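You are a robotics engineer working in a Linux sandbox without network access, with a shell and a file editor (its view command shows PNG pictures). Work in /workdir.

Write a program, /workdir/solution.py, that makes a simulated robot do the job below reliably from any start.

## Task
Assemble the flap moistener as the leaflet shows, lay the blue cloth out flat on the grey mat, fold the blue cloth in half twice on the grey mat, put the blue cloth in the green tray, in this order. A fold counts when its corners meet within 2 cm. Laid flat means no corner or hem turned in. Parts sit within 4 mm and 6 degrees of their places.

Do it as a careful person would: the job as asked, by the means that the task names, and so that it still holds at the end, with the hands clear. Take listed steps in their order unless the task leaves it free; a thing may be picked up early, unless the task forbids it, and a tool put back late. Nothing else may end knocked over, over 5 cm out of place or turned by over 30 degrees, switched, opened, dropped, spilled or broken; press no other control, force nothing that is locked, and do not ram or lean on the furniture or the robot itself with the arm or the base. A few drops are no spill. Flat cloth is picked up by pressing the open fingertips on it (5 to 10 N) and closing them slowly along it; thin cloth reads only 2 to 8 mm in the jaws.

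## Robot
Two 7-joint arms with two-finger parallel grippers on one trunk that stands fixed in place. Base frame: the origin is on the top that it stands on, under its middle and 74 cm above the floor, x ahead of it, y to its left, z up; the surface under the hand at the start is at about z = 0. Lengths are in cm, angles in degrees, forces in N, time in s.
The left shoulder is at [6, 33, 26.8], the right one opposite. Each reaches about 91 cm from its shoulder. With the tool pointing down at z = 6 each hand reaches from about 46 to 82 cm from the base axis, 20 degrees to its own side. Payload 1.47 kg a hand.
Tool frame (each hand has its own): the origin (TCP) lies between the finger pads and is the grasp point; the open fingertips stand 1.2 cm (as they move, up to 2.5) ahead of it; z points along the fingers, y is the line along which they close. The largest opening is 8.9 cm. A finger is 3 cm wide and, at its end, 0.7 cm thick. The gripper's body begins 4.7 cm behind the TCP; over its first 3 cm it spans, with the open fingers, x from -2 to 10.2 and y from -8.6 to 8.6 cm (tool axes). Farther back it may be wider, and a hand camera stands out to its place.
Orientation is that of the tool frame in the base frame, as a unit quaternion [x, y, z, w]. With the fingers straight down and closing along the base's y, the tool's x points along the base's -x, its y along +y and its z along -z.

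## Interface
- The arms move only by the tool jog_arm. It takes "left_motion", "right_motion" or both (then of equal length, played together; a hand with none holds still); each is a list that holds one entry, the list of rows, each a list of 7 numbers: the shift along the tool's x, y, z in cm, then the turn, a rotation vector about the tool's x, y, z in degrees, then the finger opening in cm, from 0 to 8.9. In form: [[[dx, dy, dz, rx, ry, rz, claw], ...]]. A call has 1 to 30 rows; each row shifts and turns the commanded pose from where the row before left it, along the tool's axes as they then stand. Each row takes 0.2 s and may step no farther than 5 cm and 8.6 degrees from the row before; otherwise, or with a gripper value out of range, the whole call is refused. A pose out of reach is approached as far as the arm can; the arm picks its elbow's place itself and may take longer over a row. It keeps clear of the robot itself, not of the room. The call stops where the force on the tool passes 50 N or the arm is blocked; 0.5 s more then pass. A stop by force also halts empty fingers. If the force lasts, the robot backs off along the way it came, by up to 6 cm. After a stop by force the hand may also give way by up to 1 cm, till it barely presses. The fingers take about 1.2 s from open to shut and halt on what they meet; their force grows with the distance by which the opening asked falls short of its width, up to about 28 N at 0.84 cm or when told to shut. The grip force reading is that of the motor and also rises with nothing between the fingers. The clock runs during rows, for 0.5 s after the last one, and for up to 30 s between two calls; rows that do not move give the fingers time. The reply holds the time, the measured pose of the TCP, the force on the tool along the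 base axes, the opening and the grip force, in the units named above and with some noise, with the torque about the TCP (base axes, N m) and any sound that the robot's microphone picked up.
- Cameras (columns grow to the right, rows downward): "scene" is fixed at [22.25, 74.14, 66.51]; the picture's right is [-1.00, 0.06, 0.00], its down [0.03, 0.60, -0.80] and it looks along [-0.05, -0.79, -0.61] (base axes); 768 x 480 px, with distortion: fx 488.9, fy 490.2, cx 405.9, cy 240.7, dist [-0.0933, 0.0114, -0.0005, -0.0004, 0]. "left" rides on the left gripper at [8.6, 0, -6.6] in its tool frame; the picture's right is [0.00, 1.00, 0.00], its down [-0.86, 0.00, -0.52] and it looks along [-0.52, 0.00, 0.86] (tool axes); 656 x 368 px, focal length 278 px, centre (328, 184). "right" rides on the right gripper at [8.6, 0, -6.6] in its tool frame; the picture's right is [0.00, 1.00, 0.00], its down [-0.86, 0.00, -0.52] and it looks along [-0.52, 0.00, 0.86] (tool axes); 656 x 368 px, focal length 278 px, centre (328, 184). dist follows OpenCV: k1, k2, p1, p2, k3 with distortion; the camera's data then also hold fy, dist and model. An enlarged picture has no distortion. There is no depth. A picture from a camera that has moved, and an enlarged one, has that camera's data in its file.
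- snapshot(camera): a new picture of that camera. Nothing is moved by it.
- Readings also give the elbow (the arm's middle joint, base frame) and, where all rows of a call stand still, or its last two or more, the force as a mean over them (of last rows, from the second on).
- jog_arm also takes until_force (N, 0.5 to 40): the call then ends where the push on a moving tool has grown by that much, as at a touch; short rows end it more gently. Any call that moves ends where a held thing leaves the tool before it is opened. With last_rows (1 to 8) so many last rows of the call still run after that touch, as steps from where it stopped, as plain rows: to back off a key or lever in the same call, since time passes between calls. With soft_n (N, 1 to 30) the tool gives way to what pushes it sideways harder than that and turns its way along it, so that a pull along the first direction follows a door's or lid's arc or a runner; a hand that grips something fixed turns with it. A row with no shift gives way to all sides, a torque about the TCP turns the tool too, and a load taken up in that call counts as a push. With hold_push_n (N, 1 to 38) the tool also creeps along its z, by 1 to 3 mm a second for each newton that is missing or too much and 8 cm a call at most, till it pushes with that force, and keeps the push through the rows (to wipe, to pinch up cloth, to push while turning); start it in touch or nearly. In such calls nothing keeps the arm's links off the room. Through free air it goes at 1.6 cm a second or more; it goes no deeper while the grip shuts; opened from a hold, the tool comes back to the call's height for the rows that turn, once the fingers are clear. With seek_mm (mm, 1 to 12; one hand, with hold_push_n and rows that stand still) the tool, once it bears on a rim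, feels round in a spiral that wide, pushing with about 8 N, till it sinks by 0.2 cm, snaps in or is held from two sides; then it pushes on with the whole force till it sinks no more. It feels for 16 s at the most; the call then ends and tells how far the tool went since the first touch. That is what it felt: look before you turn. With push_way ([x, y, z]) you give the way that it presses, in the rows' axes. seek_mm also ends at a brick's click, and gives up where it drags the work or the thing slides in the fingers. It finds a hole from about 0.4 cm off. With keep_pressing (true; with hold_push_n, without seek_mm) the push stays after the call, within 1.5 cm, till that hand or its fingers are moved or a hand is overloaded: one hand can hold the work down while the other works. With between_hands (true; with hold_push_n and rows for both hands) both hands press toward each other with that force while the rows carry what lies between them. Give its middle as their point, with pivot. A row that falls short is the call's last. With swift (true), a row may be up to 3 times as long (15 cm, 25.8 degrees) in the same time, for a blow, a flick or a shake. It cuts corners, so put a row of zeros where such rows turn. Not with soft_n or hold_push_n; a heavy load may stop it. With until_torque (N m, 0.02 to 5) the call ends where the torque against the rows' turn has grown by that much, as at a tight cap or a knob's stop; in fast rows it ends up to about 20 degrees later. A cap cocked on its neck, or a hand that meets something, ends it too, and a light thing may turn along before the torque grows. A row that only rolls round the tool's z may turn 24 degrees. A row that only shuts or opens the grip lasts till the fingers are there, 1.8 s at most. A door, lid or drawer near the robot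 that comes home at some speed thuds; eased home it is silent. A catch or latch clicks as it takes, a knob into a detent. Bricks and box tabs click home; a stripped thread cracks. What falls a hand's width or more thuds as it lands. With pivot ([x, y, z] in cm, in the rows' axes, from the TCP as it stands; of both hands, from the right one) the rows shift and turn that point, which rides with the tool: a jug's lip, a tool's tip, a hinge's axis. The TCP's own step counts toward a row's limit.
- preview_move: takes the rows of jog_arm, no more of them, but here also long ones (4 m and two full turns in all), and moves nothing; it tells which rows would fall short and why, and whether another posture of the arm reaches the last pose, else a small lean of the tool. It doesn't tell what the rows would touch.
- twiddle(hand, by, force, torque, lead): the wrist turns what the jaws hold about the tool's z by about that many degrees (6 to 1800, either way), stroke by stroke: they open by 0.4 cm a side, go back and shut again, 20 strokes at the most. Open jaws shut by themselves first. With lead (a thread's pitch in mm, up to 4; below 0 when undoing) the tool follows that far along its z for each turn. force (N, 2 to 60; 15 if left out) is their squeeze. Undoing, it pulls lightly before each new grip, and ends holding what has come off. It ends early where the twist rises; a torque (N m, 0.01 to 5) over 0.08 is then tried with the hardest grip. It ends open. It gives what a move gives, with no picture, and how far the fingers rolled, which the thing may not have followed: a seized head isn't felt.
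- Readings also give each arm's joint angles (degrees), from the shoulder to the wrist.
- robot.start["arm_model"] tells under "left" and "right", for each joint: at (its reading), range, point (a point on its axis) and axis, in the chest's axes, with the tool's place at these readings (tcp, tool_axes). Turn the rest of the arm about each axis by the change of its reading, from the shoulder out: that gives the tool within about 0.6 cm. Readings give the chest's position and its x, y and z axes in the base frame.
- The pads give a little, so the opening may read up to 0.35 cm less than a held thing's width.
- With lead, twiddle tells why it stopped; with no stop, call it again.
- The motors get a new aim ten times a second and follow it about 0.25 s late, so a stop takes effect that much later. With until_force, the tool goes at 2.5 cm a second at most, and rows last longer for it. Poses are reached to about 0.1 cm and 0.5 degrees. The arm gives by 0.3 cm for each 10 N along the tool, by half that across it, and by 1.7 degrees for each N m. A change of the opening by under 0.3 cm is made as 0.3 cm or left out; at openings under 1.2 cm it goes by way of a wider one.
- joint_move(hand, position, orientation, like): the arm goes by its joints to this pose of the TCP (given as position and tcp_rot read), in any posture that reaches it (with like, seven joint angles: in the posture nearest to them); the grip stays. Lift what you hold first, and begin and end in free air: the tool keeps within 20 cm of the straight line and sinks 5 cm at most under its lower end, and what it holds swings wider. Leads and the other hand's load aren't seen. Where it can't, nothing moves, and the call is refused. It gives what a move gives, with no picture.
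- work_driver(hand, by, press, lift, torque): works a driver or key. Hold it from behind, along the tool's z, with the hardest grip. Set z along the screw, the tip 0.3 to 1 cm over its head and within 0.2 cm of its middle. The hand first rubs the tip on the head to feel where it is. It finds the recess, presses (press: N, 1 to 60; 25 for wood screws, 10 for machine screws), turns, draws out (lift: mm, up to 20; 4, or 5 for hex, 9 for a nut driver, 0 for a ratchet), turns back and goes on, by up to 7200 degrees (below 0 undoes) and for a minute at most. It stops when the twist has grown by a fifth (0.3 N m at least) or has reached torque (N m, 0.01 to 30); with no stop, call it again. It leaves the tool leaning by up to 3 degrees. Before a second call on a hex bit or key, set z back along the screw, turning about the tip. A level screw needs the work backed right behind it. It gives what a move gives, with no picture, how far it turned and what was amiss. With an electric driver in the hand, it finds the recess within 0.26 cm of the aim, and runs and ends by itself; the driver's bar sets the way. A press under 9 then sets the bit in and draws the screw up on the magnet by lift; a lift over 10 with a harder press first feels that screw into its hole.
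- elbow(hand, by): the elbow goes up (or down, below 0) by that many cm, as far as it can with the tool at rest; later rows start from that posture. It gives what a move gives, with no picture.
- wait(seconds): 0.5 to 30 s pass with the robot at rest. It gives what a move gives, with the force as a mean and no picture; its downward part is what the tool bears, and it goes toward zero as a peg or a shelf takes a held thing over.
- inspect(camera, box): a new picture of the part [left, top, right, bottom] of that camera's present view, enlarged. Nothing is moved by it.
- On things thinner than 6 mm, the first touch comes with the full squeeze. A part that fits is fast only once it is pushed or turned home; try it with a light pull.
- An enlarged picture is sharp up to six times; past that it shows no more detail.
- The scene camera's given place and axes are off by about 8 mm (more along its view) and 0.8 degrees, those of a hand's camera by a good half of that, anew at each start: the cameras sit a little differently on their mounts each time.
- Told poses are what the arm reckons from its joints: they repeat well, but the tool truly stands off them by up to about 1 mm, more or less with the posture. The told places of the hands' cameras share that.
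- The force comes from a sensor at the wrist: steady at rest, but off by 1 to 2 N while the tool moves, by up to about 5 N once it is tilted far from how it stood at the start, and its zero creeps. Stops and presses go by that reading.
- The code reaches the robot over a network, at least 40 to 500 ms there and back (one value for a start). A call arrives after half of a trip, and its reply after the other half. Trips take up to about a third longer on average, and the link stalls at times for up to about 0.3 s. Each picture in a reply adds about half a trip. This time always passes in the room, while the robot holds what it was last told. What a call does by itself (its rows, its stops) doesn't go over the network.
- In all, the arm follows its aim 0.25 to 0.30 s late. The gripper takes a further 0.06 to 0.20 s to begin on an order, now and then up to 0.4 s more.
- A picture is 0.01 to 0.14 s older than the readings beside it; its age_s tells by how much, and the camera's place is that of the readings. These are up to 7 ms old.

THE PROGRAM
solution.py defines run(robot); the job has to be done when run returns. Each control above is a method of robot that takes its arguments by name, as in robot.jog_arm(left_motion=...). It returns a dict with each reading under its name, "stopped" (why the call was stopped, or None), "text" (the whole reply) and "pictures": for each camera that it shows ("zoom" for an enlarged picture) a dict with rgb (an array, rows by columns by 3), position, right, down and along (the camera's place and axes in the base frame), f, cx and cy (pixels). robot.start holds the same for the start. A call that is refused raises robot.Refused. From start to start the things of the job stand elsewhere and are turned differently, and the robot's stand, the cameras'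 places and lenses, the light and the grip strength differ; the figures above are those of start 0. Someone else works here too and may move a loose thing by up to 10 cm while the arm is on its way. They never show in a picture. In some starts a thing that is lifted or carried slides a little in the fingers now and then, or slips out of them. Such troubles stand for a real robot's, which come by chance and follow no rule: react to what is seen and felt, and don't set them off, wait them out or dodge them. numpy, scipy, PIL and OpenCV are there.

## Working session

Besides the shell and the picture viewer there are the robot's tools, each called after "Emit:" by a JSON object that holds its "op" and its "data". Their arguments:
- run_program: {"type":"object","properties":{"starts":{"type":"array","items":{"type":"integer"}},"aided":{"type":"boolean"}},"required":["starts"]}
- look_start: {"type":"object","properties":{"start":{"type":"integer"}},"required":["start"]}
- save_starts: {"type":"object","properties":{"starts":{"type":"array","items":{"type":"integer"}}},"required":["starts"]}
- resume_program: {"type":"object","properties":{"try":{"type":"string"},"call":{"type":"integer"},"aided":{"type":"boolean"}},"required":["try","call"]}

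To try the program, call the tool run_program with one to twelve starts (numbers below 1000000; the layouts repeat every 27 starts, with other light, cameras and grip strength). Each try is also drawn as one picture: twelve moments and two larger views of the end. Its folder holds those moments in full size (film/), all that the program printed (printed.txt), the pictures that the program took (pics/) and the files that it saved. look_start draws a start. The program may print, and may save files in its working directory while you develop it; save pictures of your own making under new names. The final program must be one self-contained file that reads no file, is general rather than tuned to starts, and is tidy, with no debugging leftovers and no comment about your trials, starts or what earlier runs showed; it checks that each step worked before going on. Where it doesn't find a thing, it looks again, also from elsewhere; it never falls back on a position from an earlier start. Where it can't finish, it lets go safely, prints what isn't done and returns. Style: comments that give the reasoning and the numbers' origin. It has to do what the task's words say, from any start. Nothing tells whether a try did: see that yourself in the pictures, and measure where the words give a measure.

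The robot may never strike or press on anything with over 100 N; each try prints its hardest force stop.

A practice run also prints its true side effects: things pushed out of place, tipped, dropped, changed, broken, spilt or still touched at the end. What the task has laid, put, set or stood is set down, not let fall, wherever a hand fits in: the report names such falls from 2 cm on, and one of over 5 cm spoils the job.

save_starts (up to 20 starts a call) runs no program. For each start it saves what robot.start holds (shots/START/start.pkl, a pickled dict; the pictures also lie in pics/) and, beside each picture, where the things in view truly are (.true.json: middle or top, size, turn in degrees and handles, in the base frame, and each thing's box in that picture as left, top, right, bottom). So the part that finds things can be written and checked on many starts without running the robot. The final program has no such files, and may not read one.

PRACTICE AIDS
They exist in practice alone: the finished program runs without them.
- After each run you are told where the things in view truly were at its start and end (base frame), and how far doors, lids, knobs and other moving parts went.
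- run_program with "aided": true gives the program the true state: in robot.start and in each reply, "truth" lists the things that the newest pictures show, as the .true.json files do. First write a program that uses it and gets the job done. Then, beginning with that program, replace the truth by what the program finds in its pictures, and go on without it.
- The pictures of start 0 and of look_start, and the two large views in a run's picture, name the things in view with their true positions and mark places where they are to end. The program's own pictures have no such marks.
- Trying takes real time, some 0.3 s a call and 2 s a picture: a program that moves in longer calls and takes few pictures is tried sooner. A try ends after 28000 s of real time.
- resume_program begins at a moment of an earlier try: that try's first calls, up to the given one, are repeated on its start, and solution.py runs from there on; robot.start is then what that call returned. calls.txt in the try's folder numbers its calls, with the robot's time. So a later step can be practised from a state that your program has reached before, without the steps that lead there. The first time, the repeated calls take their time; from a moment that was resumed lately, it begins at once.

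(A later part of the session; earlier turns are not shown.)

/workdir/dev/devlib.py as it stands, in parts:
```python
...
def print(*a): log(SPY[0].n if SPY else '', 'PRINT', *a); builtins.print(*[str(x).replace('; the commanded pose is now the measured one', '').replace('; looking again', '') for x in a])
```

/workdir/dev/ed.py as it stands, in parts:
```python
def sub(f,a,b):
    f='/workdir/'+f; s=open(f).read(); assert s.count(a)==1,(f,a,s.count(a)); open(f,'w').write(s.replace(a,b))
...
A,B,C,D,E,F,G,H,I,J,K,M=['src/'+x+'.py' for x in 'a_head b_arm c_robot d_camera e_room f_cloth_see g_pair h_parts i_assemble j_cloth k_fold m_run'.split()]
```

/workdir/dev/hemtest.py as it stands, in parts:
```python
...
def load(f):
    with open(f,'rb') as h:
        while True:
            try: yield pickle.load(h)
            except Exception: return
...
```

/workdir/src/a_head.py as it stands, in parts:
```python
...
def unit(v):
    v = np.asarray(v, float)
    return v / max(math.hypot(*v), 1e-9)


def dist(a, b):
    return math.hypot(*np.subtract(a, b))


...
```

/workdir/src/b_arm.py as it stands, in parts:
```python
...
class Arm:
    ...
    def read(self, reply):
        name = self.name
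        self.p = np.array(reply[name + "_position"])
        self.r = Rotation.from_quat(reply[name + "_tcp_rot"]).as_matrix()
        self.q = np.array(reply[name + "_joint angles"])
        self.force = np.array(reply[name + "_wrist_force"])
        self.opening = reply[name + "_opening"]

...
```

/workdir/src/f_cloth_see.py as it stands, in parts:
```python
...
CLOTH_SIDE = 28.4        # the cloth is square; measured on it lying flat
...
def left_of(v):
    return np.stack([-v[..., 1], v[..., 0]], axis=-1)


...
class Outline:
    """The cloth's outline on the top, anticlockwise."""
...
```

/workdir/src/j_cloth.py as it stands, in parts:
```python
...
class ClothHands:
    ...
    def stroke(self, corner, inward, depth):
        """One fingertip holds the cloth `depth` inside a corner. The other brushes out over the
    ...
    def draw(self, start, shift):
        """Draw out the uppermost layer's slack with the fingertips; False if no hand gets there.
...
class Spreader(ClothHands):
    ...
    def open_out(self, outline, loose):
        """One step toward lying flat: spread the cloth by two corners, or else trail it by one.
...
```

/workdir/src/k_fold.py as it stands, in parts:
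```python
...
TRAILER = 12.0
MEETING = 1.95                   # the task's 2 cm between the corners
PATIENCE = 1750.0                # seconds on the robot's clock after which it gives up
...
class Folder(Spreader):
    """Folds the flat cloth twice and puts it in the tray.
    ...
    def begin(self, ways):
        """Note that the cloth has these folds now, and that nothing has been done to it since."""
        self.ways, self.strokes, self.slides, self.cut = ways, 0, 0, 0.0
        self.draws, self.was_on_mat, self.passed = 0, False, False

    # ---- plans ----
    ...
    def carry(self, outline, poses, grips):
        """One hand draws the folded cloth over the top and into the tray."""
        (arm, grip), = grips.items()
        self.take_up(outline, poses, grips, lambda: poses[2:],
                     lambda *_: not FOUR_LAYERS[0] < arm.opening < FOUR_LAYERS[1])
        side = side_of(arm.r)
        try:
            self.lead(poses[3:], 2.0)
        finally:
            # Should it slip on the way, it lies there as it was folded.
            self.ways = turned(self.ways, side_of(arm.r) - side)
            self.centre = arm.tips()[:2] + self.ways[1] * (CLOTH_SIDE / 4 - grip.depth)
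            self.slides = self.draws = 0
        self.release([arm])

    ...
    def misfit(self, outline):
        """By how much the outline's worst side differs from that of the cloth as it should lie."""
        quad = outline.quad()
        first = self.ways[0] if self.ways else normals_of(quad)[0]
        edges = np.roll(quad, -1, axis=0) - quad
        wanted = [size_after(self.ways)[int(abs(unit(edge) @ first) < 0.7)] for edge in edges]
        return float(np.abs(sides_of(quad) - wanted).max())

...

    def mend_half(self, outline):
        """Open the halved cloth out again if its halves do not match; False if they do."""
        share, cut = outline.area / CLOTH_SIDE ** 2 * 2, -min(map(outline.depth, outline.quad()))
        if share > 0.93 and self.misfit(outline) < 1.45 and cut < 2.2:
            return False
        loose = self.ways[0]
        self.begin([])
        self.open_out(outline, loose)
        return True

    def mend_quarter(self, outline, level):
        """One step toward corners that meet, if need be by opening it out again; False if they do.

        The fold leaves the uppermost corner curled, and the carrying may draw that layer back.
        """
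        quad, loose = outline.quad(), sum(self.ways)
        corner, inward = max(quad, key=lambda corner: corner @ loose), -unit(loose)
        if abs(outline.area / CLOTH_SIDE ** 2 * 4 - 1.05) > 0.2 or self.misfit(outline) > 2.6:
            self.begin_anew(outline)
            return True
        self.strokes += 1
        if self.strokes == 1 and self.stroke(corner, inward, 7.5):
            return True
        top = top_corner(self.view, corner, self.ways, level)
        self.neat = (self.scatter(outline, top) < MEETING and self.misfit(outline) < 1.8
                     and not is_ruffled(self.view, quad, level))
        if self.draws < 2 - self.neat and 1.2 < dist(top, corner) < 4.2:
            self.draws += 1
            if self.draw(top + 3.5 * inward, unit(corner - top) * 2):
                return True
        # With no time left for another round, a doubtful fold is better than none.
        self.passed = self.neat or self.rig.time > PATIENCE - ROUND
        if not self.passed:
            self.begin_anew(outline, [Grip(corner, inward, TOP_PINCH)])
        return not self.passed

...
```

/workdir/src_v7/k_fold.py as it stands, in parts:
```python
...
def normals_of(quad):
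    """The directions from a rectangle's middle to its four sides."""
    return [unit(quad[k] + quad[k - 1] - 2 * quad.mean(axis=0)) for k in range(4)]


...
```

```bash
cd /workdir/dev; python3 - <<'EOF'
from ed import *
cut(K,'    def mend_half(self, outline):','    def mend_quarter(self, outline, level):','''    def mend_half(self, outline):
        """One step toward halves that match, if need be by opening it out again; False if they do.

        The second fold will cover the upper half's corners, so their curl is stroked out now.
        """
        quad, loose = outline.quad(), self.ways[0]
        share, cut = outline.area / CLOTH_SIDE ** 2 * 2, -min(map(outline.depth, quad))
        if share < 0.93 or self.misfit(outline) > 1.45 or cut > 2.2:
            self.begin([])
            self.open_out(outline, loose)
            return True
        self.strokes += 1
        diagonals = [unit(loose + side * left_of(loose)) for side in (1, -1)]
        return self.strokes == 1 and any([
            self.stroke(quad[np.argmax(quad @ out)], -out, 7.0) for out in diagonals])

''')
sub(K,'''        if self.draws < 2 - self.neat and 1.2 < dist(top, corner) < 4.2:
            self.draws += 1
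            if self.draw(top + 3.5 * inward, unit(corner - top) * 2):
                return True
''','''        slack = corner - top + self.ways[1] * max(self.lag - (corner - top) @ self.ways[1], 0)
        if self.draws < 2 - self.neat and 1.2 < np.hypot(*slack) < 4.2:
            self.draws, self.lag = self.draws + 1, 0.0
            if self.draw(corner - slack + 3.5 * inward, unit(slack) * 2):
                return True
''')
sub(K,'''        self.draws, self.was_on_mat, self.passed = 0, False, False
''','''        self.draws, self.lag, self.was_on_mat, self.passed = 0, 0.0, False, False
''')
sub(K,'''            self.slides = self.draws = 0
''','''            self.slides, self.draws, self.lag = 0, 0, DRAWN_BACK
''')
sub(K,'''MEETING = 1.95 ''','''DRAWN_BACK = 1.5                 # lifting the crease draws the uppermost layer back about so far
MEETING = 1.95 ''')
EOF
sed -n '/def mend_half/,/def step/p' ../src/k_fold.py; cat > /tmp/smoke.py <<'EOF'
import glob, pickle
exec(''.join(open(f).read() for f in sorted(glob.glob('/workdir/src/[a-y]_*.py'))))
O=[]
with open('/workdir/runs/103_start5/outs.pkl','rb') as h:
    while True:
        try: O.append(pickle.load(h))
        except EOFError: break
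o=[x for x in O if x['n']==287][0]; out=Outline(o['loop']); K=np.array(o['truth']['own_corners'])
f=Folder.__new__(Folder); w=max(normals_of(out.quad()),key=lambda n:n@(K[:,:2].mean(0)-out.centre)); f.begin([w])
f.stroke=lambda c,i,d: print(c,i,d) or True
print(f.mend_half(out), f.mend_half(out), K)
EOF
python3 /tmp/smoke.py; ./build.sh dev/clothlog.py dev/full.py dev/tail.py; cp -r ../src ../src_v14
```

```text
    def mend_half(self, outline):
        """One step toward halves that match, if need be by opening it out again; False if they do.

        The second fold will cover the upper half's corners, so their curl is stroked out now.
        """
        quad, loose = outline.quad(), self.ways[0]
        share, cut = outline.area / CLOTH_SIDE ** 2 * 2, -min(map(outline.depth, quad))
        if share < 0.93 or self.misfit(outline) > 1.45 or cut > 2.2:
            self.begin([])
            self.open_out(outline, loose)
            return True
        self.strokes += 1
        diagonals = [unit(loose + side * left_of(loose)) for side in (1, -1)]
        return self.strokes == 1 and any([
            self.stroke(quad[np.argmax(quad @ out)], -out, 7.0) for out in diagonals])

    def mend_quarter(self, outline, level):
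        """One step toward corners that meet, if need be by opening it out again; False if they do.

        The fold leaves the uppermost corner curled, and the carrying may draw that layer back.
        """
        quad, loose = outline.quad(), sum(self.ways)
        corner, inward = max(quad, key=lambda corner: corner @ loose), -unit(loose)
        if abs(outline.area / CLOTH_SIDE ** 2 * 4 - 1.05) > 0.2 or self.misfit(outline) > 2.6:
            self.begin_anew(outline)
            return True
        self.strokes += 1
        if self.strokes == 1 and self.stroke(corner, inward, 7.5):
            return True
        top = top_corner(self.view, corner, self.ways, level)
        self.neat = (self.scatter(outline, top) < MEETING and self.misfit(outline) < 1.8
                     and not is_ruffled(self.view, quad, level))
        slack = corner - top + self.ways[1] * max(self.lag - (corner - top) @ self.ways[1], 0)
        if self.draws < 2 - self.neat and 1.2 < np.hypot(*slack) < 4.2:
            self.draws, self.lag = self.draws + 1, 0.0
            if self.draw(corner - slack + 3.5 * inward, unit(slack) * 2):
                return True
        # With no time left for another round, a doubtful fold is better than none.
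        self.passed = self.neat or self.rig.time > PATIENCE - ROUND
        if not self.passed:
            self.begin_anew(outline, [Grip(corner, inward, TOP_PINCH)])
        return not self.passed

    def begin_anew(self, outline, first=()):
        """Pull the cloth open by one of its own corners; by the grips `first`, if it can."""
        loose = sum(self.ways, np.zeros(2))
        self.begin([])
        self.widest, self.stuck, self.trails = 0.0, 0, 0
        self.trail(outline, 0, loose, first)

    def step(self):
[39.12976403 27.58165416] [-0.70248455 -0.71169899] 7.0
[39.12976531 -1.70892356] [-0.71169899  0.70248455] 7.0
True False [[38.5 -1.4  0.8]
 [38.2 25.6  2.2]
 [37.8 27.7  0.4]
 [38.5 -0.8  0.1]]
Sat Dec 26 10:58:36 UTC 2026
```

Emit:
{"op": "run_program", "data": {"starts": [54,57,58,61,63,65,67,69,72,75,76,80], "aided": true}}

```text
start 54: the program ran to its end; ended at 1189 s after 502 calls; force stops 0; side effects: none; picture: runs/106_start54/film.png
truly, at the start (base frame, cm): moistener foot middle [4.8, -13.0, 0.8], turned -59.0 degrees; blue well middle [19.0, -33.0, 2.6], turned -69.0 degrees; felt wick middle [42.0, -31.9, 0.9], turned -133.0 degrees; white roller middle [28.3, -31.8, 2.2], turned 1.0 degrees; steel collar middle [34.0, -18.2, 0.6], turned -23.0 degrees; blue cloth middle [29.0, 13.5, 2.4], its own corners [[24.6, 15.4, 0.1], [26.5, 2.8, 0.3], [25.1, 12.8, 6.0], [27.4, 24.1, 0.1]], 23% lying open; grey mat top [28.3, 9.0, 0.0], turned -90.0 degrees; moistener leaflet middle [62.2, -27.9, 13.3], turned -101.0 degrees; roller chock middle [28.4, -31.8, 0.6], turned -89.0 degrees; green tray middle [24.7, -52.2, 1.1], turned -89.0 degrees
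truly, at the end (base frame, cm): moistener foot middle [11.7, -9.9, 0.8], turned -38.0 degrees; blue well middle [11.6, -9.8, 3.6], turned 141.0 degrees; white roller middle [11.6, -9.8, 5.2], turned -129.0 degrees; steel collar middle [11.7, -9.9, 6.0], turned -38.0 degrees; blue cloth middle [25.4, -53.5, 0.9], its own corners [[31.1, -46.3, 0.5], [31.2, -46.3, 1.8], [31.2, -45.7, 0.9], [31.4, -46.1, 0.8]], 25% lying open; grey mat top [28.3, 9.0, 0.0], turned -90.0 degrees; green tray top [24.7, -52.2, 0.4], turned -89.0 degrees; yellow t-shirt middle [28.8, 44.4, 5.2], its own corners (two of the hem, then the upper outer ends) [[38.5, 47.5, 4.9], [38.2, 41.0, 5.5], [31.6, 38.9, 5.0], [30.9, 50.0, 5.0]], the middle of its top edge [38.7, 44.5, 4.7], 28% lying open; folded yellow t-shirt middle [30.6, 43.8, 3.0], turned -89.0 degrees; folded yellow t-shirt middle [30.1, 44.2, 1.0], turned -91.0 degrees; green tray middle [24.7, -52.2, 1.1], turned -89.0 degrees; roller chock middle [27.8, -32.2, 0.6], turned -88.0 degrees
well: the left arm has no free way to [ 20. -27.  11.]
well: the left arm has no free way to [ 20. -27.  11.]
well: the left arm has no free way to [ 20. -27.  11.]
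well: the left arm has no free way to [ 20. -27.  11.]
well: the well is not seen in the fingers
roller: the roller slipped
roller: the roller is not seen in the fingers
Done.

start 57: the program ran to its end; ended at 1763 s after 765 calls; force stops 0; side effects: none; picture: runs/106_start57/film.png
truly, at the start (base frame, cm): moistener foot middle [19.2, -39.1, 0.8], turned 60.0 degrees; blue well middle [33.7, -48.3, 2.6], turned -84.0 degrees; felt wick middle [53.1, -32.0, 0.9], turned -149.0 degrees; white roller middle [38.5, -33.4, 2.2], turned 46.0 degrees; steel collar middle [44.3, -18.9, 0.6], turned -71.0 degrees; blue cloth middle [13.6, -7.1, 2.3], its own corners [[9.0, -9.0, 0.3], [19.6, -15.6, 0.2], [11.3, -12.6, 4.6], [5.7, -2.5, 0.1]], 22% lying open; grey mat top [13.6, -9.0, 0.0], turned -45.0 degrees; green tray top [53.7, -55.8, 0.4], turned -43.0 degrees; moistener leaflet middle [61.0, -8.6, 13.3], turned -52.0 degrees; green tray middle [53.7, -55.8, 1.1], turned -43.0 degrees; roller chock middle [38.7, -33.3, 0.6], turned -44.0 degrees
truly, at the end (base frame, cm): moistener foot middle [23.5, -44.3, 0.8], turned 50.0 degrees; blue well middle [23.5, -44.2, 3.6], turned 50.0 degrees; white roller middle [23.5, -44.2, 5.2], turned -40.0 degrees; steel collar middle [23.5, -44.3, 6.0], turned -130.0 degrees; blue cloth middle [26.6, -14.0, 0.2], its own corners [[27.4, 5.9, 0.5], [45.7, -15.3, 0.1], [25.4, -33.9, 0.5], [7.3, -13.1, 0.9]], 99% lying open; grey mat top [13.6, -9.0, 0.0], turned -45.0 degrees; green tray top [53.7, -55.8, 0.4], turned -43.0 degrees; roller chock middle [38.6, -33.4, 0.6], turned -44.0 degrees; moistener leaflet middle [61.0, -8.6, 13.3], turned -52.0 degrees; folded yellow t-shirt middle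 [-9.3, 17.2, 3.0], turned -44.0 degrees; yellow t-shirt middle [-11.0, 16.4, 5.2], its own corners (two of the hem, then the upper outer ends) [[-6.4, 25.5, 4.9], [-2.1, 20.6, 5.5], [-5.2, 14.4, 5.0], [-13.5, 21.9, 5.0]], the middle of its top edge [-4.1, 23.5, 4.7], 28% lying open; folded yellow t-shirt middle [-10.0, 17.2, 1.0], turned -46.0 degrees; green tray middle [53.7, -55.8, 1.1], turned -43.0 degrees
collar: stopped in row 10 (right hand): the held thing left the tool
cloth: the left arm has no free way to [ 18. -30.  12.]
cloth: the left arm cannot reach its aim
Giving up: the cloth is not folded in the tray.
Not done: lay the cloth flat, fold it and put it in the tray.

start 58: the program ran to its end; ended at 804 s after 331 calls; force stops 0; side effects: none; picture: runs/106_start58/film.png
truly, at the start (base frame, cm): moistener foot middle [20.0, -5.3, 0.8], turned -138.0 degrees; blue well middle [10.2, -19.6, 2.6], turned -179.0 degrees; felt wick middle [37.7, -20.2, 0.9], turned 110.0 degrees; white roller middle [28.0, -20.0, 2.2], turned 12.0 degrees; steel collar middle [38.0, -6.5, 0.6], turned -105.0 degrees; blue cloth middle [21.4, 25.7, 2.3], its own corners [[16.3, 27.6, 0.3], [19.1, 15.5, 0.2], [17.5, 24.9, 4.7], [18.8, 31.7, 0.1]], 21% lying open; green tray top [27.6, -38.2, 0.4], turned -86.0 degrees; moistener leaflet middle [57.7, -17.2, 13.3], turned -82.0 degrees; roller chock middle [28.1, -19.9, 0.6], turned -79.0 degrees; green tray middle [27.6, -38.2, 1.1], turned -86.0 degrees
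truly, at the end (base frame, cm): moistener foot middle [15.6, -9.0, 0.8], turned -138.0 degrees; blue well middle [15.6, -9.0, 3.6], turned -138.0 degrees; felt wick middle [15.5, -8.9, 2.4], turned 123.0 degrees; white roller middle [15.6, -9.0, 5.2], turned -47.0 degrees; steel collar middle [15.5, -9.1, 6.0], turned -137.0 degrees; blue cloth middle [27.9, -36.8, 0.8], its own corners [[34.2, -29.5, 1.2], [34.0, -30.6, 0.5], [34.2, -29.8, 0.5], [33.3, -28.2, 0.8]], 27% lying open; grey mat top [23.3, 24.0, 0.0], turned -90.0 degrees; green tray top [27.6, -38.2, 0.4], turned -86.0 degrees; green tray middle [27.6, -38.2, 1.1], turned -86.0 degrees; yellow t-shirt middle [23.8, 59.4, 5.2], its own corners (two of the hem, then the upper outer ends) [[33.5, 62.5, 4.9], [33.2, 56.0, 5.5], [26.6, 53.8, 5.0], [26.0, 65.0, 5.0]], the middle of its top edge [33.7, 59.5, 4.7], 28% lying open; roller chock middle [26.7, -25.1, 0.6], turned -86.0 degrees; folded yellow t-shirt middle [25.6, 58.8, 3.0], turned -89.0 degrees; folded yellow t-shirt middle [25.1, 59.2, 1.0], turned -91.0 degrees
Done.

start 61: the program ran to its end; ended at 1528 s after 681 calls; force stops 0; side effects: none; picture: runs/106_start61/film.png
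truly, at the start (base frame, cm): moistener foot middle [15.9, -9.1, 0.8], turned 7.0 degrees; blue well middle [22.3, -25.0, 2.6], turned -87.0 degrees; felt wick middle [14.9, -18.8, 0.9], turned 72.0 degrees; white roller middle [30.6, -25.0, 2.2], turned 1.0 degrees; steel collar middle [36.5, -11.7, 0.6], turned 3.0 degrees; blue cloth middle [29.0, 23.1, 2.5], its own corners [[24.0, 24.8, 0.5], [27.3, 12.5, 0.3], [23.8, 21.7, 5.0], [27.1, 31.2, 0.1]], 20% lying open; green tray top [27.0, -43.2, 0.4], turned -82.0 degrees; moistener leaflet middle [58.3, -12.1, 13.3], turned -83.0 degrees; roller chock middle [30.8, -25.0, 0.6], turned -90.0 degrees; green tray middle [27.0, -43.2, 1.1], turned -82.0 degrees
truly, at the end (base frame, cm): moistener foot middle [15.9, -9.1, 0.8], turned 7.0 degrees; blue well middle [15.9, -9.2, 3.6], turned -173.0 degrees; white roller middle [15.8, -9.1, 5.2], turned -84.0 degrees; steel collar middle [15.8, -9.1, 6.0], turned 7.0 degrees; blue cloth middle [27.9, -42.1, 0.9], its own corners [[33.6, -34.9, 0.5], [33.5, -35.6, 1.8], [33.5, -33.9, 1.2], [34.0, -34.6, 1.3]], 25% lying open; grey mat top [28.3, 19.0, 0.0], turned -90.0 degrees; green tray top [27.0, -43.2, 0.4], turned -82.0 degrees; green tray middle [27.0, -43.2, 1.1], turned -82.0 degrees; roller chock middle [30.8, -25.1, 0.6], turned -90.0 degrees; moistener leaflet middle [58.3, -12.1, 13.3], turned -83.0 degrees
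cloth: the left arm is in the way
cloth: the right arm cannot reach its aim
cloth: the right arm cannot reach its aim
Done.

start 63: the program ran to its end; ended at 1762 s after 653 calls; force stops 0; side effects: none; picture: runs/106_start63/film.png
truly, at the start (base frame, cm): moistener foot middle [1.0, -16.6, 0.8], turned 169.0 degrees; blue well middle [16.4, -22.5, 2.6], turned -67.0 degrees; felt wick middle [32.6, -27.9, 0.9], turned 74.0 degrees; white roller middle [25.0, -29.2, 2.2], turned 4.0 degrees; steel collar middle [29.9, -12.4, 0.6], turned 167.0 degrees; blue cloth middle [27.0, 17.4, 2.5], its own corners [[22.9, 18.3, 0.6], [26.2, 6.4, 0.2], [21.4, 15.6, 5.4], [22.6, 24.8, 0.1]], 22% lying open; grey mat top [23.3, 14.0, 0.0], turned -90.0 degrees; green tray top [28.3, -47.8, 0.4], turned -84.0 degrees; green tray middle [28.3, -47.8, 1.1], turned -84.0 degrees; moistener leaflet middle [56.2, -19.9, 13.3], turned -95.0 degrees; roller chock middle [25.2, -29.2, 0.6], turned -86.0 degrees
truly, at the end (base frame, cm): moistener foot middle [6.9, -12.6, 0.8], turned 174.0 degrees; blue well middle [6.8, -12.6, 3.6], turned 174.0 degrees; white roller middle [7.0, -12.6, 5.2], turned -96.0 degrees; steel collar middle [6.8, -12.5, 6.0], turned -6.0 degrees; blue cloth middle [27.3, 12.5, 0.2], its own corners [[13.5, -1.7, 0.6], [14.1, 25.7, 1.7], [41.0, 26.7, 1.0], [40.7, -0.6, 1.2]], 99% lying open; grey mat top [23.3, 14.0, 0.0], turned -90.0 degrees; green tray top [28.3, -47.8, 0.4], turned -84.0 degrees; moistener leaflet middle [56.2, -19.9, 13.3], turned -95.0 degrees; roller chock middle [25.1, -29.2, 0.6], turned -86.0 degrees
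cloth: stopped in row 16 (left hand): the held thing left the tool
cloth: the cloth does not come taut
Giving up: the cloth is not folded in the tray.
Not done: lay the cloth flat, fold it and put it in the tray.

start 65: the program ran to its end; ended at 787 s after 358 calls; force stops 0; side effects: none; picture: runs/106_start65/film.png
truly, at the start (base frame, cm): moistener foot middle [23.6, -11.7, 0.8], turned -170.0 degrees; blue well middle [42.4, -24.7, 2.6], turned 147.0 degrees; felt wick middle [7.2, -19.4, 0.9], turned 45.0 degrees; white roller middle [26.8, -24.9, 2.2], turned -5.0 degrees; steel collar middle [38.2, -8.8, 0.6], turned -111.0 degrees; blue cloth middle [24.7, 22.6, 2.1], its own corners [[20.3, 21.7, 0.1], [25.9, 11.3, 0.6], [21.8, 22.0, 4.9], [20.5, 32.9, 0.3]], 27% lying open; grey mat top [28.3, 19.0, 0.0], turned -90.0 degrees; green tray top [31.8, -42.2, 0.4], turned -87.0 degrees; roller chock middle [27.0, -24.9, 0.6], turned -96.0 degrees; green tray middle [31.8, -42.2, 1.1], turned -87.0 degrees; moistener leaflet middle [59.2, -14.8, 13.3], turned -89.0 degrees
truly, at the end (base frame, cm): moistener foot middle [20.3, -6.4, 0.8], turned -168.0 degrees; blue well middle [20.2, -6.4, 3.6], turned -168.0 degrees; white roller middle [20.2, -6.4, 5.2], turned -79.0 degrees; steel collar middle [20.0, -6.5, 6.0], turned -169.0 degrees; blue cloth middle [32.6, -42.5, 0.9], its own corners [[38.1, -34.0, 1.3], [37.6, -34.4, 1.3], [37.5, -35.0, 0.5], [37.7, -34.6, 0.6]], 26% lying open; grey mat top [28.3, 19.0, 0.0], turned -90.0 degrees; green tray top [31.8, -42.2, 0.4], turned -87.0 degrees; green tray middle [31.8, -42.2, 1.1], turned -87.0 degrees; roller chock middle [26.5, -26.2, 0.6], turned -107.0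 degrees; yellow t-shirt middle [28.8, 54.4, 5.2], its own corners (two of the hem, then the upper outer ends) [[38.5, 57.5, 4.9], [38.2, 51.0, 5.5], [31.6, 48.8, 5.0], [31.0, 60.0, 5.0]], the middle of its top edge [38.7, 54.5, 4.7], 28% lying open; folded yellow t-shirt middle [30.6, 53.8, 3.0], turned -89.0 degrees; folded yellow t-shirt middle [30.1, 54.2, 1.0], turned -91.0 degrees
wick: the left arm has no free way to [  8. -19.  10.]
Done.

start 67: the program ran to its end; ended at 1105 s after 427 calls; force stops 0; side effects: none; picture: runs/106_start67/film.png
truly, at the start (base frame, cm): moistener foot middle [11.2, -6.9, 0.8], turned -97.0 degrees; blue well middle [21.1, -21.2, 2.6], turned -96.0 degrees; felt wick middle [6.6, -19.4, 0.9], turned 94.0 degrees; white roller middle [28.4, -27.7, 2.2], turned -5.0 degrees; steel collar middle [36.2, -7.3, 0.6], turned 14.0 degrees; blue cloth middle [25.8, 22.7, 2.3], its own corners [[21.4, 24.4, 0.4], [24.5, 12.3, 0.2], [22.0, 21.9, 4.5], [22.3, 32.1, 0.1]], 22% lying open; grey mat top [28.3, 19.0, 0.0], turned -90.0 degrees; green tray top [34.4, -45.7, 0.4], turned -90.0 degrees; roller chock middle [28.6, -27.7, 0.6], turned -96.0 degrees; moistener leaflet middle [63.9, -14.8, 13.3], turned -88.0 degrees; green tray middle [34.4, -45.7, 1.1], turned -90.0 degrees
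truly, at the end (base frame, cm): moistener foot middle [11.2, -6.9, 0.8], turned -97.0 degrees; blue well middle [11.2, -6.8, 3.6], turned -97.0 degrees; white roller middle [11.2, -6.8, 5.2], turned -7.0 degrees; steel collar middle [11.2, -6.8, 6.0], turned 82.0 degrees; blue cloth middle [35.3, -44.4, 0.9], its own corners [[42.0, -37.9, 0.6], [41.9, -39.0, 0.5], [43.0, -38.5, 2.2], [42.9, -36.7, 0.6]], 28% lying open; grey mat top [28.3, 19.0, 0.0], turned -90.0 degrees; green tray top [34.4, -45.7, 0.4], turned -90.0 degrees; green tray middle [34.4, -45.7, 1.1], turned -90.0 degrees; roller chock middle [28.5, -27.8, 0.6], turned -95.0 degrees; yellow t-shirt middle [28.8, 54.4, 5.2], its own corners (two of the hem, then the upper outer ends) [[38.5, 57.5, 4.9], [38.2, 51.0, 5.5], [31.6, 48.8, 5.0], [31.0, 60.0, 5.0]], the middle of its top edge [38.7, 54.5, 4.7], 28% lying open; folded yellow t-shirt middle [30.6, 53.8, 3.0], turned -89.0 degrees; folded yellow t-shirt middle [30.1, 54.2, 1.0], turned -91.0 degrees
Done.

start 69: the program ran to its end; ended at 980 s after 447 calls; force stops 0; side effects: none; picture: runs/106_start69/film.png
truly, at the start (base frame, cm): moistener foot middle [16.9, -5.3, 0.8], turned -115.0 degrees; blue well middle [4.6, -11.0, 2.6], turned -70.0 degrees; felt wick middle [44.3, -8.3, 0.9], turned -24.0 degrees; white roller middle [32.4, -24.0, 2.2], turned 16.0 degrees; steel collar middle [33.6, -6.8, 0.6], turned 83.0 degrees; blue cloth middle [25.4, 22.5, 2.5], its own corners [[21.5, 25.0, 0.1], [22.7, 12.0, 0.2], [21.7, 23.0, 3.9], [26.9, 35.5, 0.1]], 24% lying open; green tray top [28.8, -43.8, 0.4], turned -97.0 degrees; roller chock middle [32.5, -23.9, 0.6], turned -75.0 degrees; moistener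 leaflet middle [60.6, -14.5, 13.3], turned -92.0 degrees; green tray middle [28.8, -43.8, 1.1], turned -97.0 degrees
truly, at the end (base frame, cm): moistener foot middle [16.9, -5.3, 0.8], turned -115.0 degrees; blue well middle [16.9, -5.2, 3.6], turned 65.0 degrees; white roller middle [17.0, -5.2, 5.2], turned -26.0 degrees; steel collar middle [16.8, -5.3, 6.0], turned 64.0 degrees; blue cloth middle [29.4, -43.5, 0.9], its own corners [[36.2, -36.9, 0.5], [36.6, -37.0, 0.6], [35.6, -36.1, 1.4], [36.0, -38.0, 1.1]], 26% lying open; grey mat top [28.3, 19.0, 0.0], turned -90.0 degrees; green tray top [28.8, -43.8, 0.4], turned -97.0 degrees; green tray middle [28.8, -43.8, 1.1], turned -97.0 degrees; roller chock middle [32.5, -23.9, 0.6], turned -75.0 degrees; yellow t-shirt middle [28.8, 54.4, 5.2], its own corners (two of the hem, then the upper outer ends) [[38.5, 57.5, 4.9], [38.2, 51.0, 5.5], [31.6, 48.8, 5.0], [31.0, 60.0, 5.0]], the middle of its top edge [38.7, 54.5, 4.7], 28% lying open; folded yellow t-shirt middle [30.6, 53.8, 3.0], turned -89.0 degrees; folded yellow t-shirt middle [30.1, 54.2, 1.0], turned -91.0 degrees
wick: the wick does not go into its place
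Done.

start 72: the program ran to its end; ended at 1021 s after 469 calls; force stops 0; side effects: none; picture: runs/106_start72/film.png
truly, at the start (base frame, cm): moistener foot middle [23.7, -43.7, 0.8], turned -13.0 degrees; blue well middle [34.6, -51.0, 2.6], turned 46.0 degrees; felt wick middle [33.2, -28.7, 0.9], turned 113.0 degrees; white roller middle [44.1, -40.7, 2.2], turned 18.0 degrees; steel collar middle [40.0, -21.0, 0.6], turned -163.0 degrees; blue cloth middle [11.4, -10.8, 2.4], its own corners [[7.7, -10.6, 0.2], [14.3, -20.6, 0.2], [6.9, -14.5, 3.8], [5.2, -3.3, 0.1]], 20% lying open; green tray top [57.9, -52.6, 0.4], turned -45.0 degrees; moistener leaflet middle [65.3, -15.3, 13.3], turned -43.0 degrees; roller chock middle [44.2, -40.7, 0.6], turned -72.0 degrees
truly, at the end (base frame, cm): moistener foot middle [23.7, -43.7, 0.8], turned -13.0 degrees; blue well middle [23.8, -43.7, 3.6], turned -13.0 degrees; white roller middle [23.8, -43.7, 5.2], turned 77.0 degrees; steel collar middle [23.8, -43.7, 6.0], turned 167.0 degrees; blue cloth middle [56.1, -52.1, 0.9], its own corners [[46.7, -51.8, 0.5], [47.9, -51.8, 0.5], [46.6, -53.0, 0.9], [46.0, -51.4, 1.1]], 27% lying open; grey mat top [13.6, -9.0, 0.0], turned -45.0 degrees; green tray top [57.9, -52.6, 0.4], turned -45.0 degrees; green tray middle [57.9, -52.6, 1.1], turned -45.0 degrees; yellow t-shirt middle [-11.0, 16.4, 5.2], its own corners (two of the hem, then the upper outer ends) [[-6.4, 25.5, 4.9], [-2.1, 20.6, 5.5], [-5.2, 14.4, 5.0], [-13.5, 21.9, 5.0]], the middle of its top edge [-4.1, 23.5, 4.7], 28% lying open; folded yellow t-shirt middle [-9.3, 17.2, 3.0], turned -44.0 degrees; roller chock middle [44.1, -40.7, 0.6], turned -72.0 degrees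; folded yellow t-shirt middle [-10.0, 17.2, 1.0], turned -46.0 degrees; moistener leaflet middle [65.3, -15.3, 13.3], turned -43.0 degrees
cloth: the left arm has no free way to [ 14. -19.  11.]
cloth: the right arm has no free way to [36. 28. 12.]
cloth: the left elbow would touch the wall
cloth: the right arm has no free way to [47. 11.  9.]
cloth: the left arm cannot reach its aim
Done.

start 75: the program ran to its end; ended at 1768 s after 697 calls; force stops 0; side effects: none; picture: runs/106_start75/film.png
truly, at the start (base frame, cm): moistener foot middle [11.3, -8.0, 0.8], turned -108.0 degrees; blue well middle [19.5, -21.3, 2.6], turned 32.0 degrees; felt wick middle [43.1, -11.3, 0.9], turned 94.0 degrees; white roller middle [32.1, -25.8, 2.2], turned 29.0 degrees; steel collar middle [29.4, -10.0, 0.6], turned -170.0 degrees; blue cloth middle [28.9, 18.6, 2.7], its own corners [[24.5, 19.4, 0.1], [30.7, 7.8, 0.2], [23.3, 17.4, 4.6], [25.8, 30.3, 0.1]], 23% lying open; green tray top [28.3, -43.4, 0.4], turned -93.0 degrees; roller chock middle [32.2, -25.8, 0.6], turned -61.0 degrees; moistener leaflet middle [62.0, -19.1, 13.3], turned -78.0 degrees; green tray middle [28.3, -43.4, 1.1], turned -93.0 degrees
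truly, at the end (base frame, cm): moistener foot middle [9.7, -8.2, 0.8], turned -103.0 degrees; blue well middle [9.6, -8.3, 3.6], turned -103.0 degrees; white roller middle [9.6, -8.4, 5.2], turned -13.0 degrees; steel collar middle [9.5, -8.5, 6.0], turned -102.0 degrees; blue cloth middle [30.5, 23.2, 0.2], its own corners [[44.4, 9.3, 0.1], [42.9, 35.8, 2.2], [16.9, 37.3, 1.0], [17.1, 9.7, 1.4]], 98% lying open; grey mat top [28.3, 19.0, 0.0], turned -90.0 degrees; green tray top [28.3, -43.4, 0.4], turned -93.0 degrees; folded yellow t-shirt middle [30.6, 53.8, 3.0], turned -89.0 degrees; yellow t-shirt middle [28.8, 54.4, 5.2], its own corners (two of the hem, then the upper outer ends) [[38.5, 57.5, 4.9], [38.2, 51.0, 5.5], [31.6, 48.8, 5.0], [31.0, 60.0, 5.0]], the middle of its top edge [38.7, 54.5, 4.7], 28% lying open; folded yellow t-shirt middle [30.1, 54.2, 1.0], turned -91.0 degrees
well: the left arm has no free way to [  1. -11.   5.]
collar: not seen in its place
cloth: the cloth has been moved
cloth: the cloth is not to be seen
Giving up: the cloth is not folded in the tray.
Not done: lay the cloth flat, fold it and put it in the tray.

start 76: the program ran to its end; ended at 1797 s after 749 calls; force stops 0; side effects: none; picture: runs/106_start76/film.png
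truly, at the start (base frame, cm): moistener foot middle [24.0, -39.8, 0.8], turned 152.0 degrees; blue well middle [35.8, -48.6, 2.6], turned 152.0 degrees; felt wick middle [39.3, -22.7, 0.9], turned 37.0 degrees; white roller middle [47.4, -36.3, 2.2], turned 51.0 degrees; steel collar middle [33.6, -30.2, 0.6], turned -19.0 degrees; blue cloth middle [14.8, -2.8, 2.2], its own corners [[11.4, -3.7, 0.1], [21.9, -10.6, 0.2], [11.9, -6.4, 4.6], [6.2, 0.9, 0.1]], 23% lying open; grey mat top [13.6, -9.0, 0.0], turned -45.0 degrees; green tray top [61.1, -49.5, 0.4], turned -54.0 degrees; moistener leaflet middle [67.3, -16.7, 13.3], turned -37.0 degrees; roller chock middle [47.5, -36.2, 0.6], turned -39.0 degrees; green tray middle [61.1, -49.5, 1.1], turned -54.0 degrees
truly, at the end (base frame, cm): moistener foot middle [20.1, -48.0, 0.8], turned 137.0 degrees; blue well middle [20.1, -48.0, 3.6], turned 137.0 degrees; white roller middle [20.1, -48.1, 5.2], turned 47.0 degrees; steel collar middle [20.0, -48.0, 6.0], turned -43.0 degrees; blue cloth middle [61.5, -48.0, 1.0], its own corners [[62.4, -38.8, 0.5], [63.0, -40.1, 0.5], [64.0, -38.2, 0.9], [62.0, -37.5, 0.5]], 29% lying open; grey mat top [13.6, -9.0, 0.0], turned -45.0 degrees; green tray top [61.1, -49.5, 0.4], turned -54.0 degrees; green tray middle [61.1, -49.5, 1.1], turned -54.0 degrees; roller chock middle [47.5, -36.2, 0.6], turned -39.0 degrees
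cloth: the cloth does not come taut
cloth: the right arm has no free way to [17.  8.  9.]
Not done: make sure that the cloth's corners meet within 2 cm.

start 80: the program ran to its end; ended at 1872 s after 670 calls; force stops 0; side effects: none; picture: runs/106_start80/film.png
truly, at the start (base frame, cm): moistener foot middle [18.6, -9.3, 0.8], turned -127.0 degrees; blue well middle [19.7, -22.8, 2.6], turned 47.0 degrees; felt wick middle [43.2, -11.1, 0.9], turned -133.0 degrees; white roller middle [31.6, -25.9, 2.2], turned -4.0 degrees; steel collar middle [33.8, -11.9, 0.6], turned -107.0 degrees; blue cloth middle [24.0, 22.4, 2.5], its own corners [[22.3, 24.1, 0.1], [24.8, 12.3, 0.2], [18.3, 23.2, 4.0], [19.1, 30.9, 0.1]], 20% lying open; grey mat top [28.3, 19.0, 0.0], turned -90.0 degrees; green tray top [27.0, -44.1, 0.4], turned -92.0 degrees; moistener leaflet middle [64.9, -21.6, 13.3], turned -89.0 degrees; roller chock middle [31.7, -25.9, 0.6], turned -95.0 degrees; green tray middle [27.0, -44.1, 1.1], turned -92.0 degrees
truly, at the end (base frame, cm): moistener foot middle [18.6, -9.3, 0.8], turned -127.0 degrees; blue well middle [18.6, -9.3, 3.6], turned 53.0 degrees; white roller middle [18.7, -9.4, 5.2], turned -36.0 degrees; steel collar middle [18.6, -9.4, 6.0], turned -127.0 degrees; blue cloth middle [33.9, 15.5, 0.4], its own corners [[40.0, 29.5, 0.1], [39.5, 1.0, 0.1], [40.9, 1.4, 0.1], [39.6, 28.7, 2.1]], 50% lying open; grey mat top [28.3, 19.0, 0.0], turned -90.0 degrees; green tray top [27.0, -44.1, 0.4], turned -92.0 degrees; yellow t-shirt middle [28.8, 54.4, 5.2], its own corners (two of the hem, then the upper outer ends) [[38.5, 57.5, 4.9], [38.2, 51.0, 5.5], [31.6, 48.8, 5.0], [31.0, 60.0, 5.0]],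 the middle of its top edge [38.7, 54.5, 4.7], 28% lying open; folded yellow t-shirt middle [30.6, 53.8, 3.0], turned -89.0 degrees; folded yellow t-shirt middle [30.1, 54.2, 1.0], turned -91.0 degrees
cloth: the left arm cannot reach its aim
Giving up: the cloth is not folded in the tray.
Not done: lay the cloth flat, fold it and put it in the tray.
```

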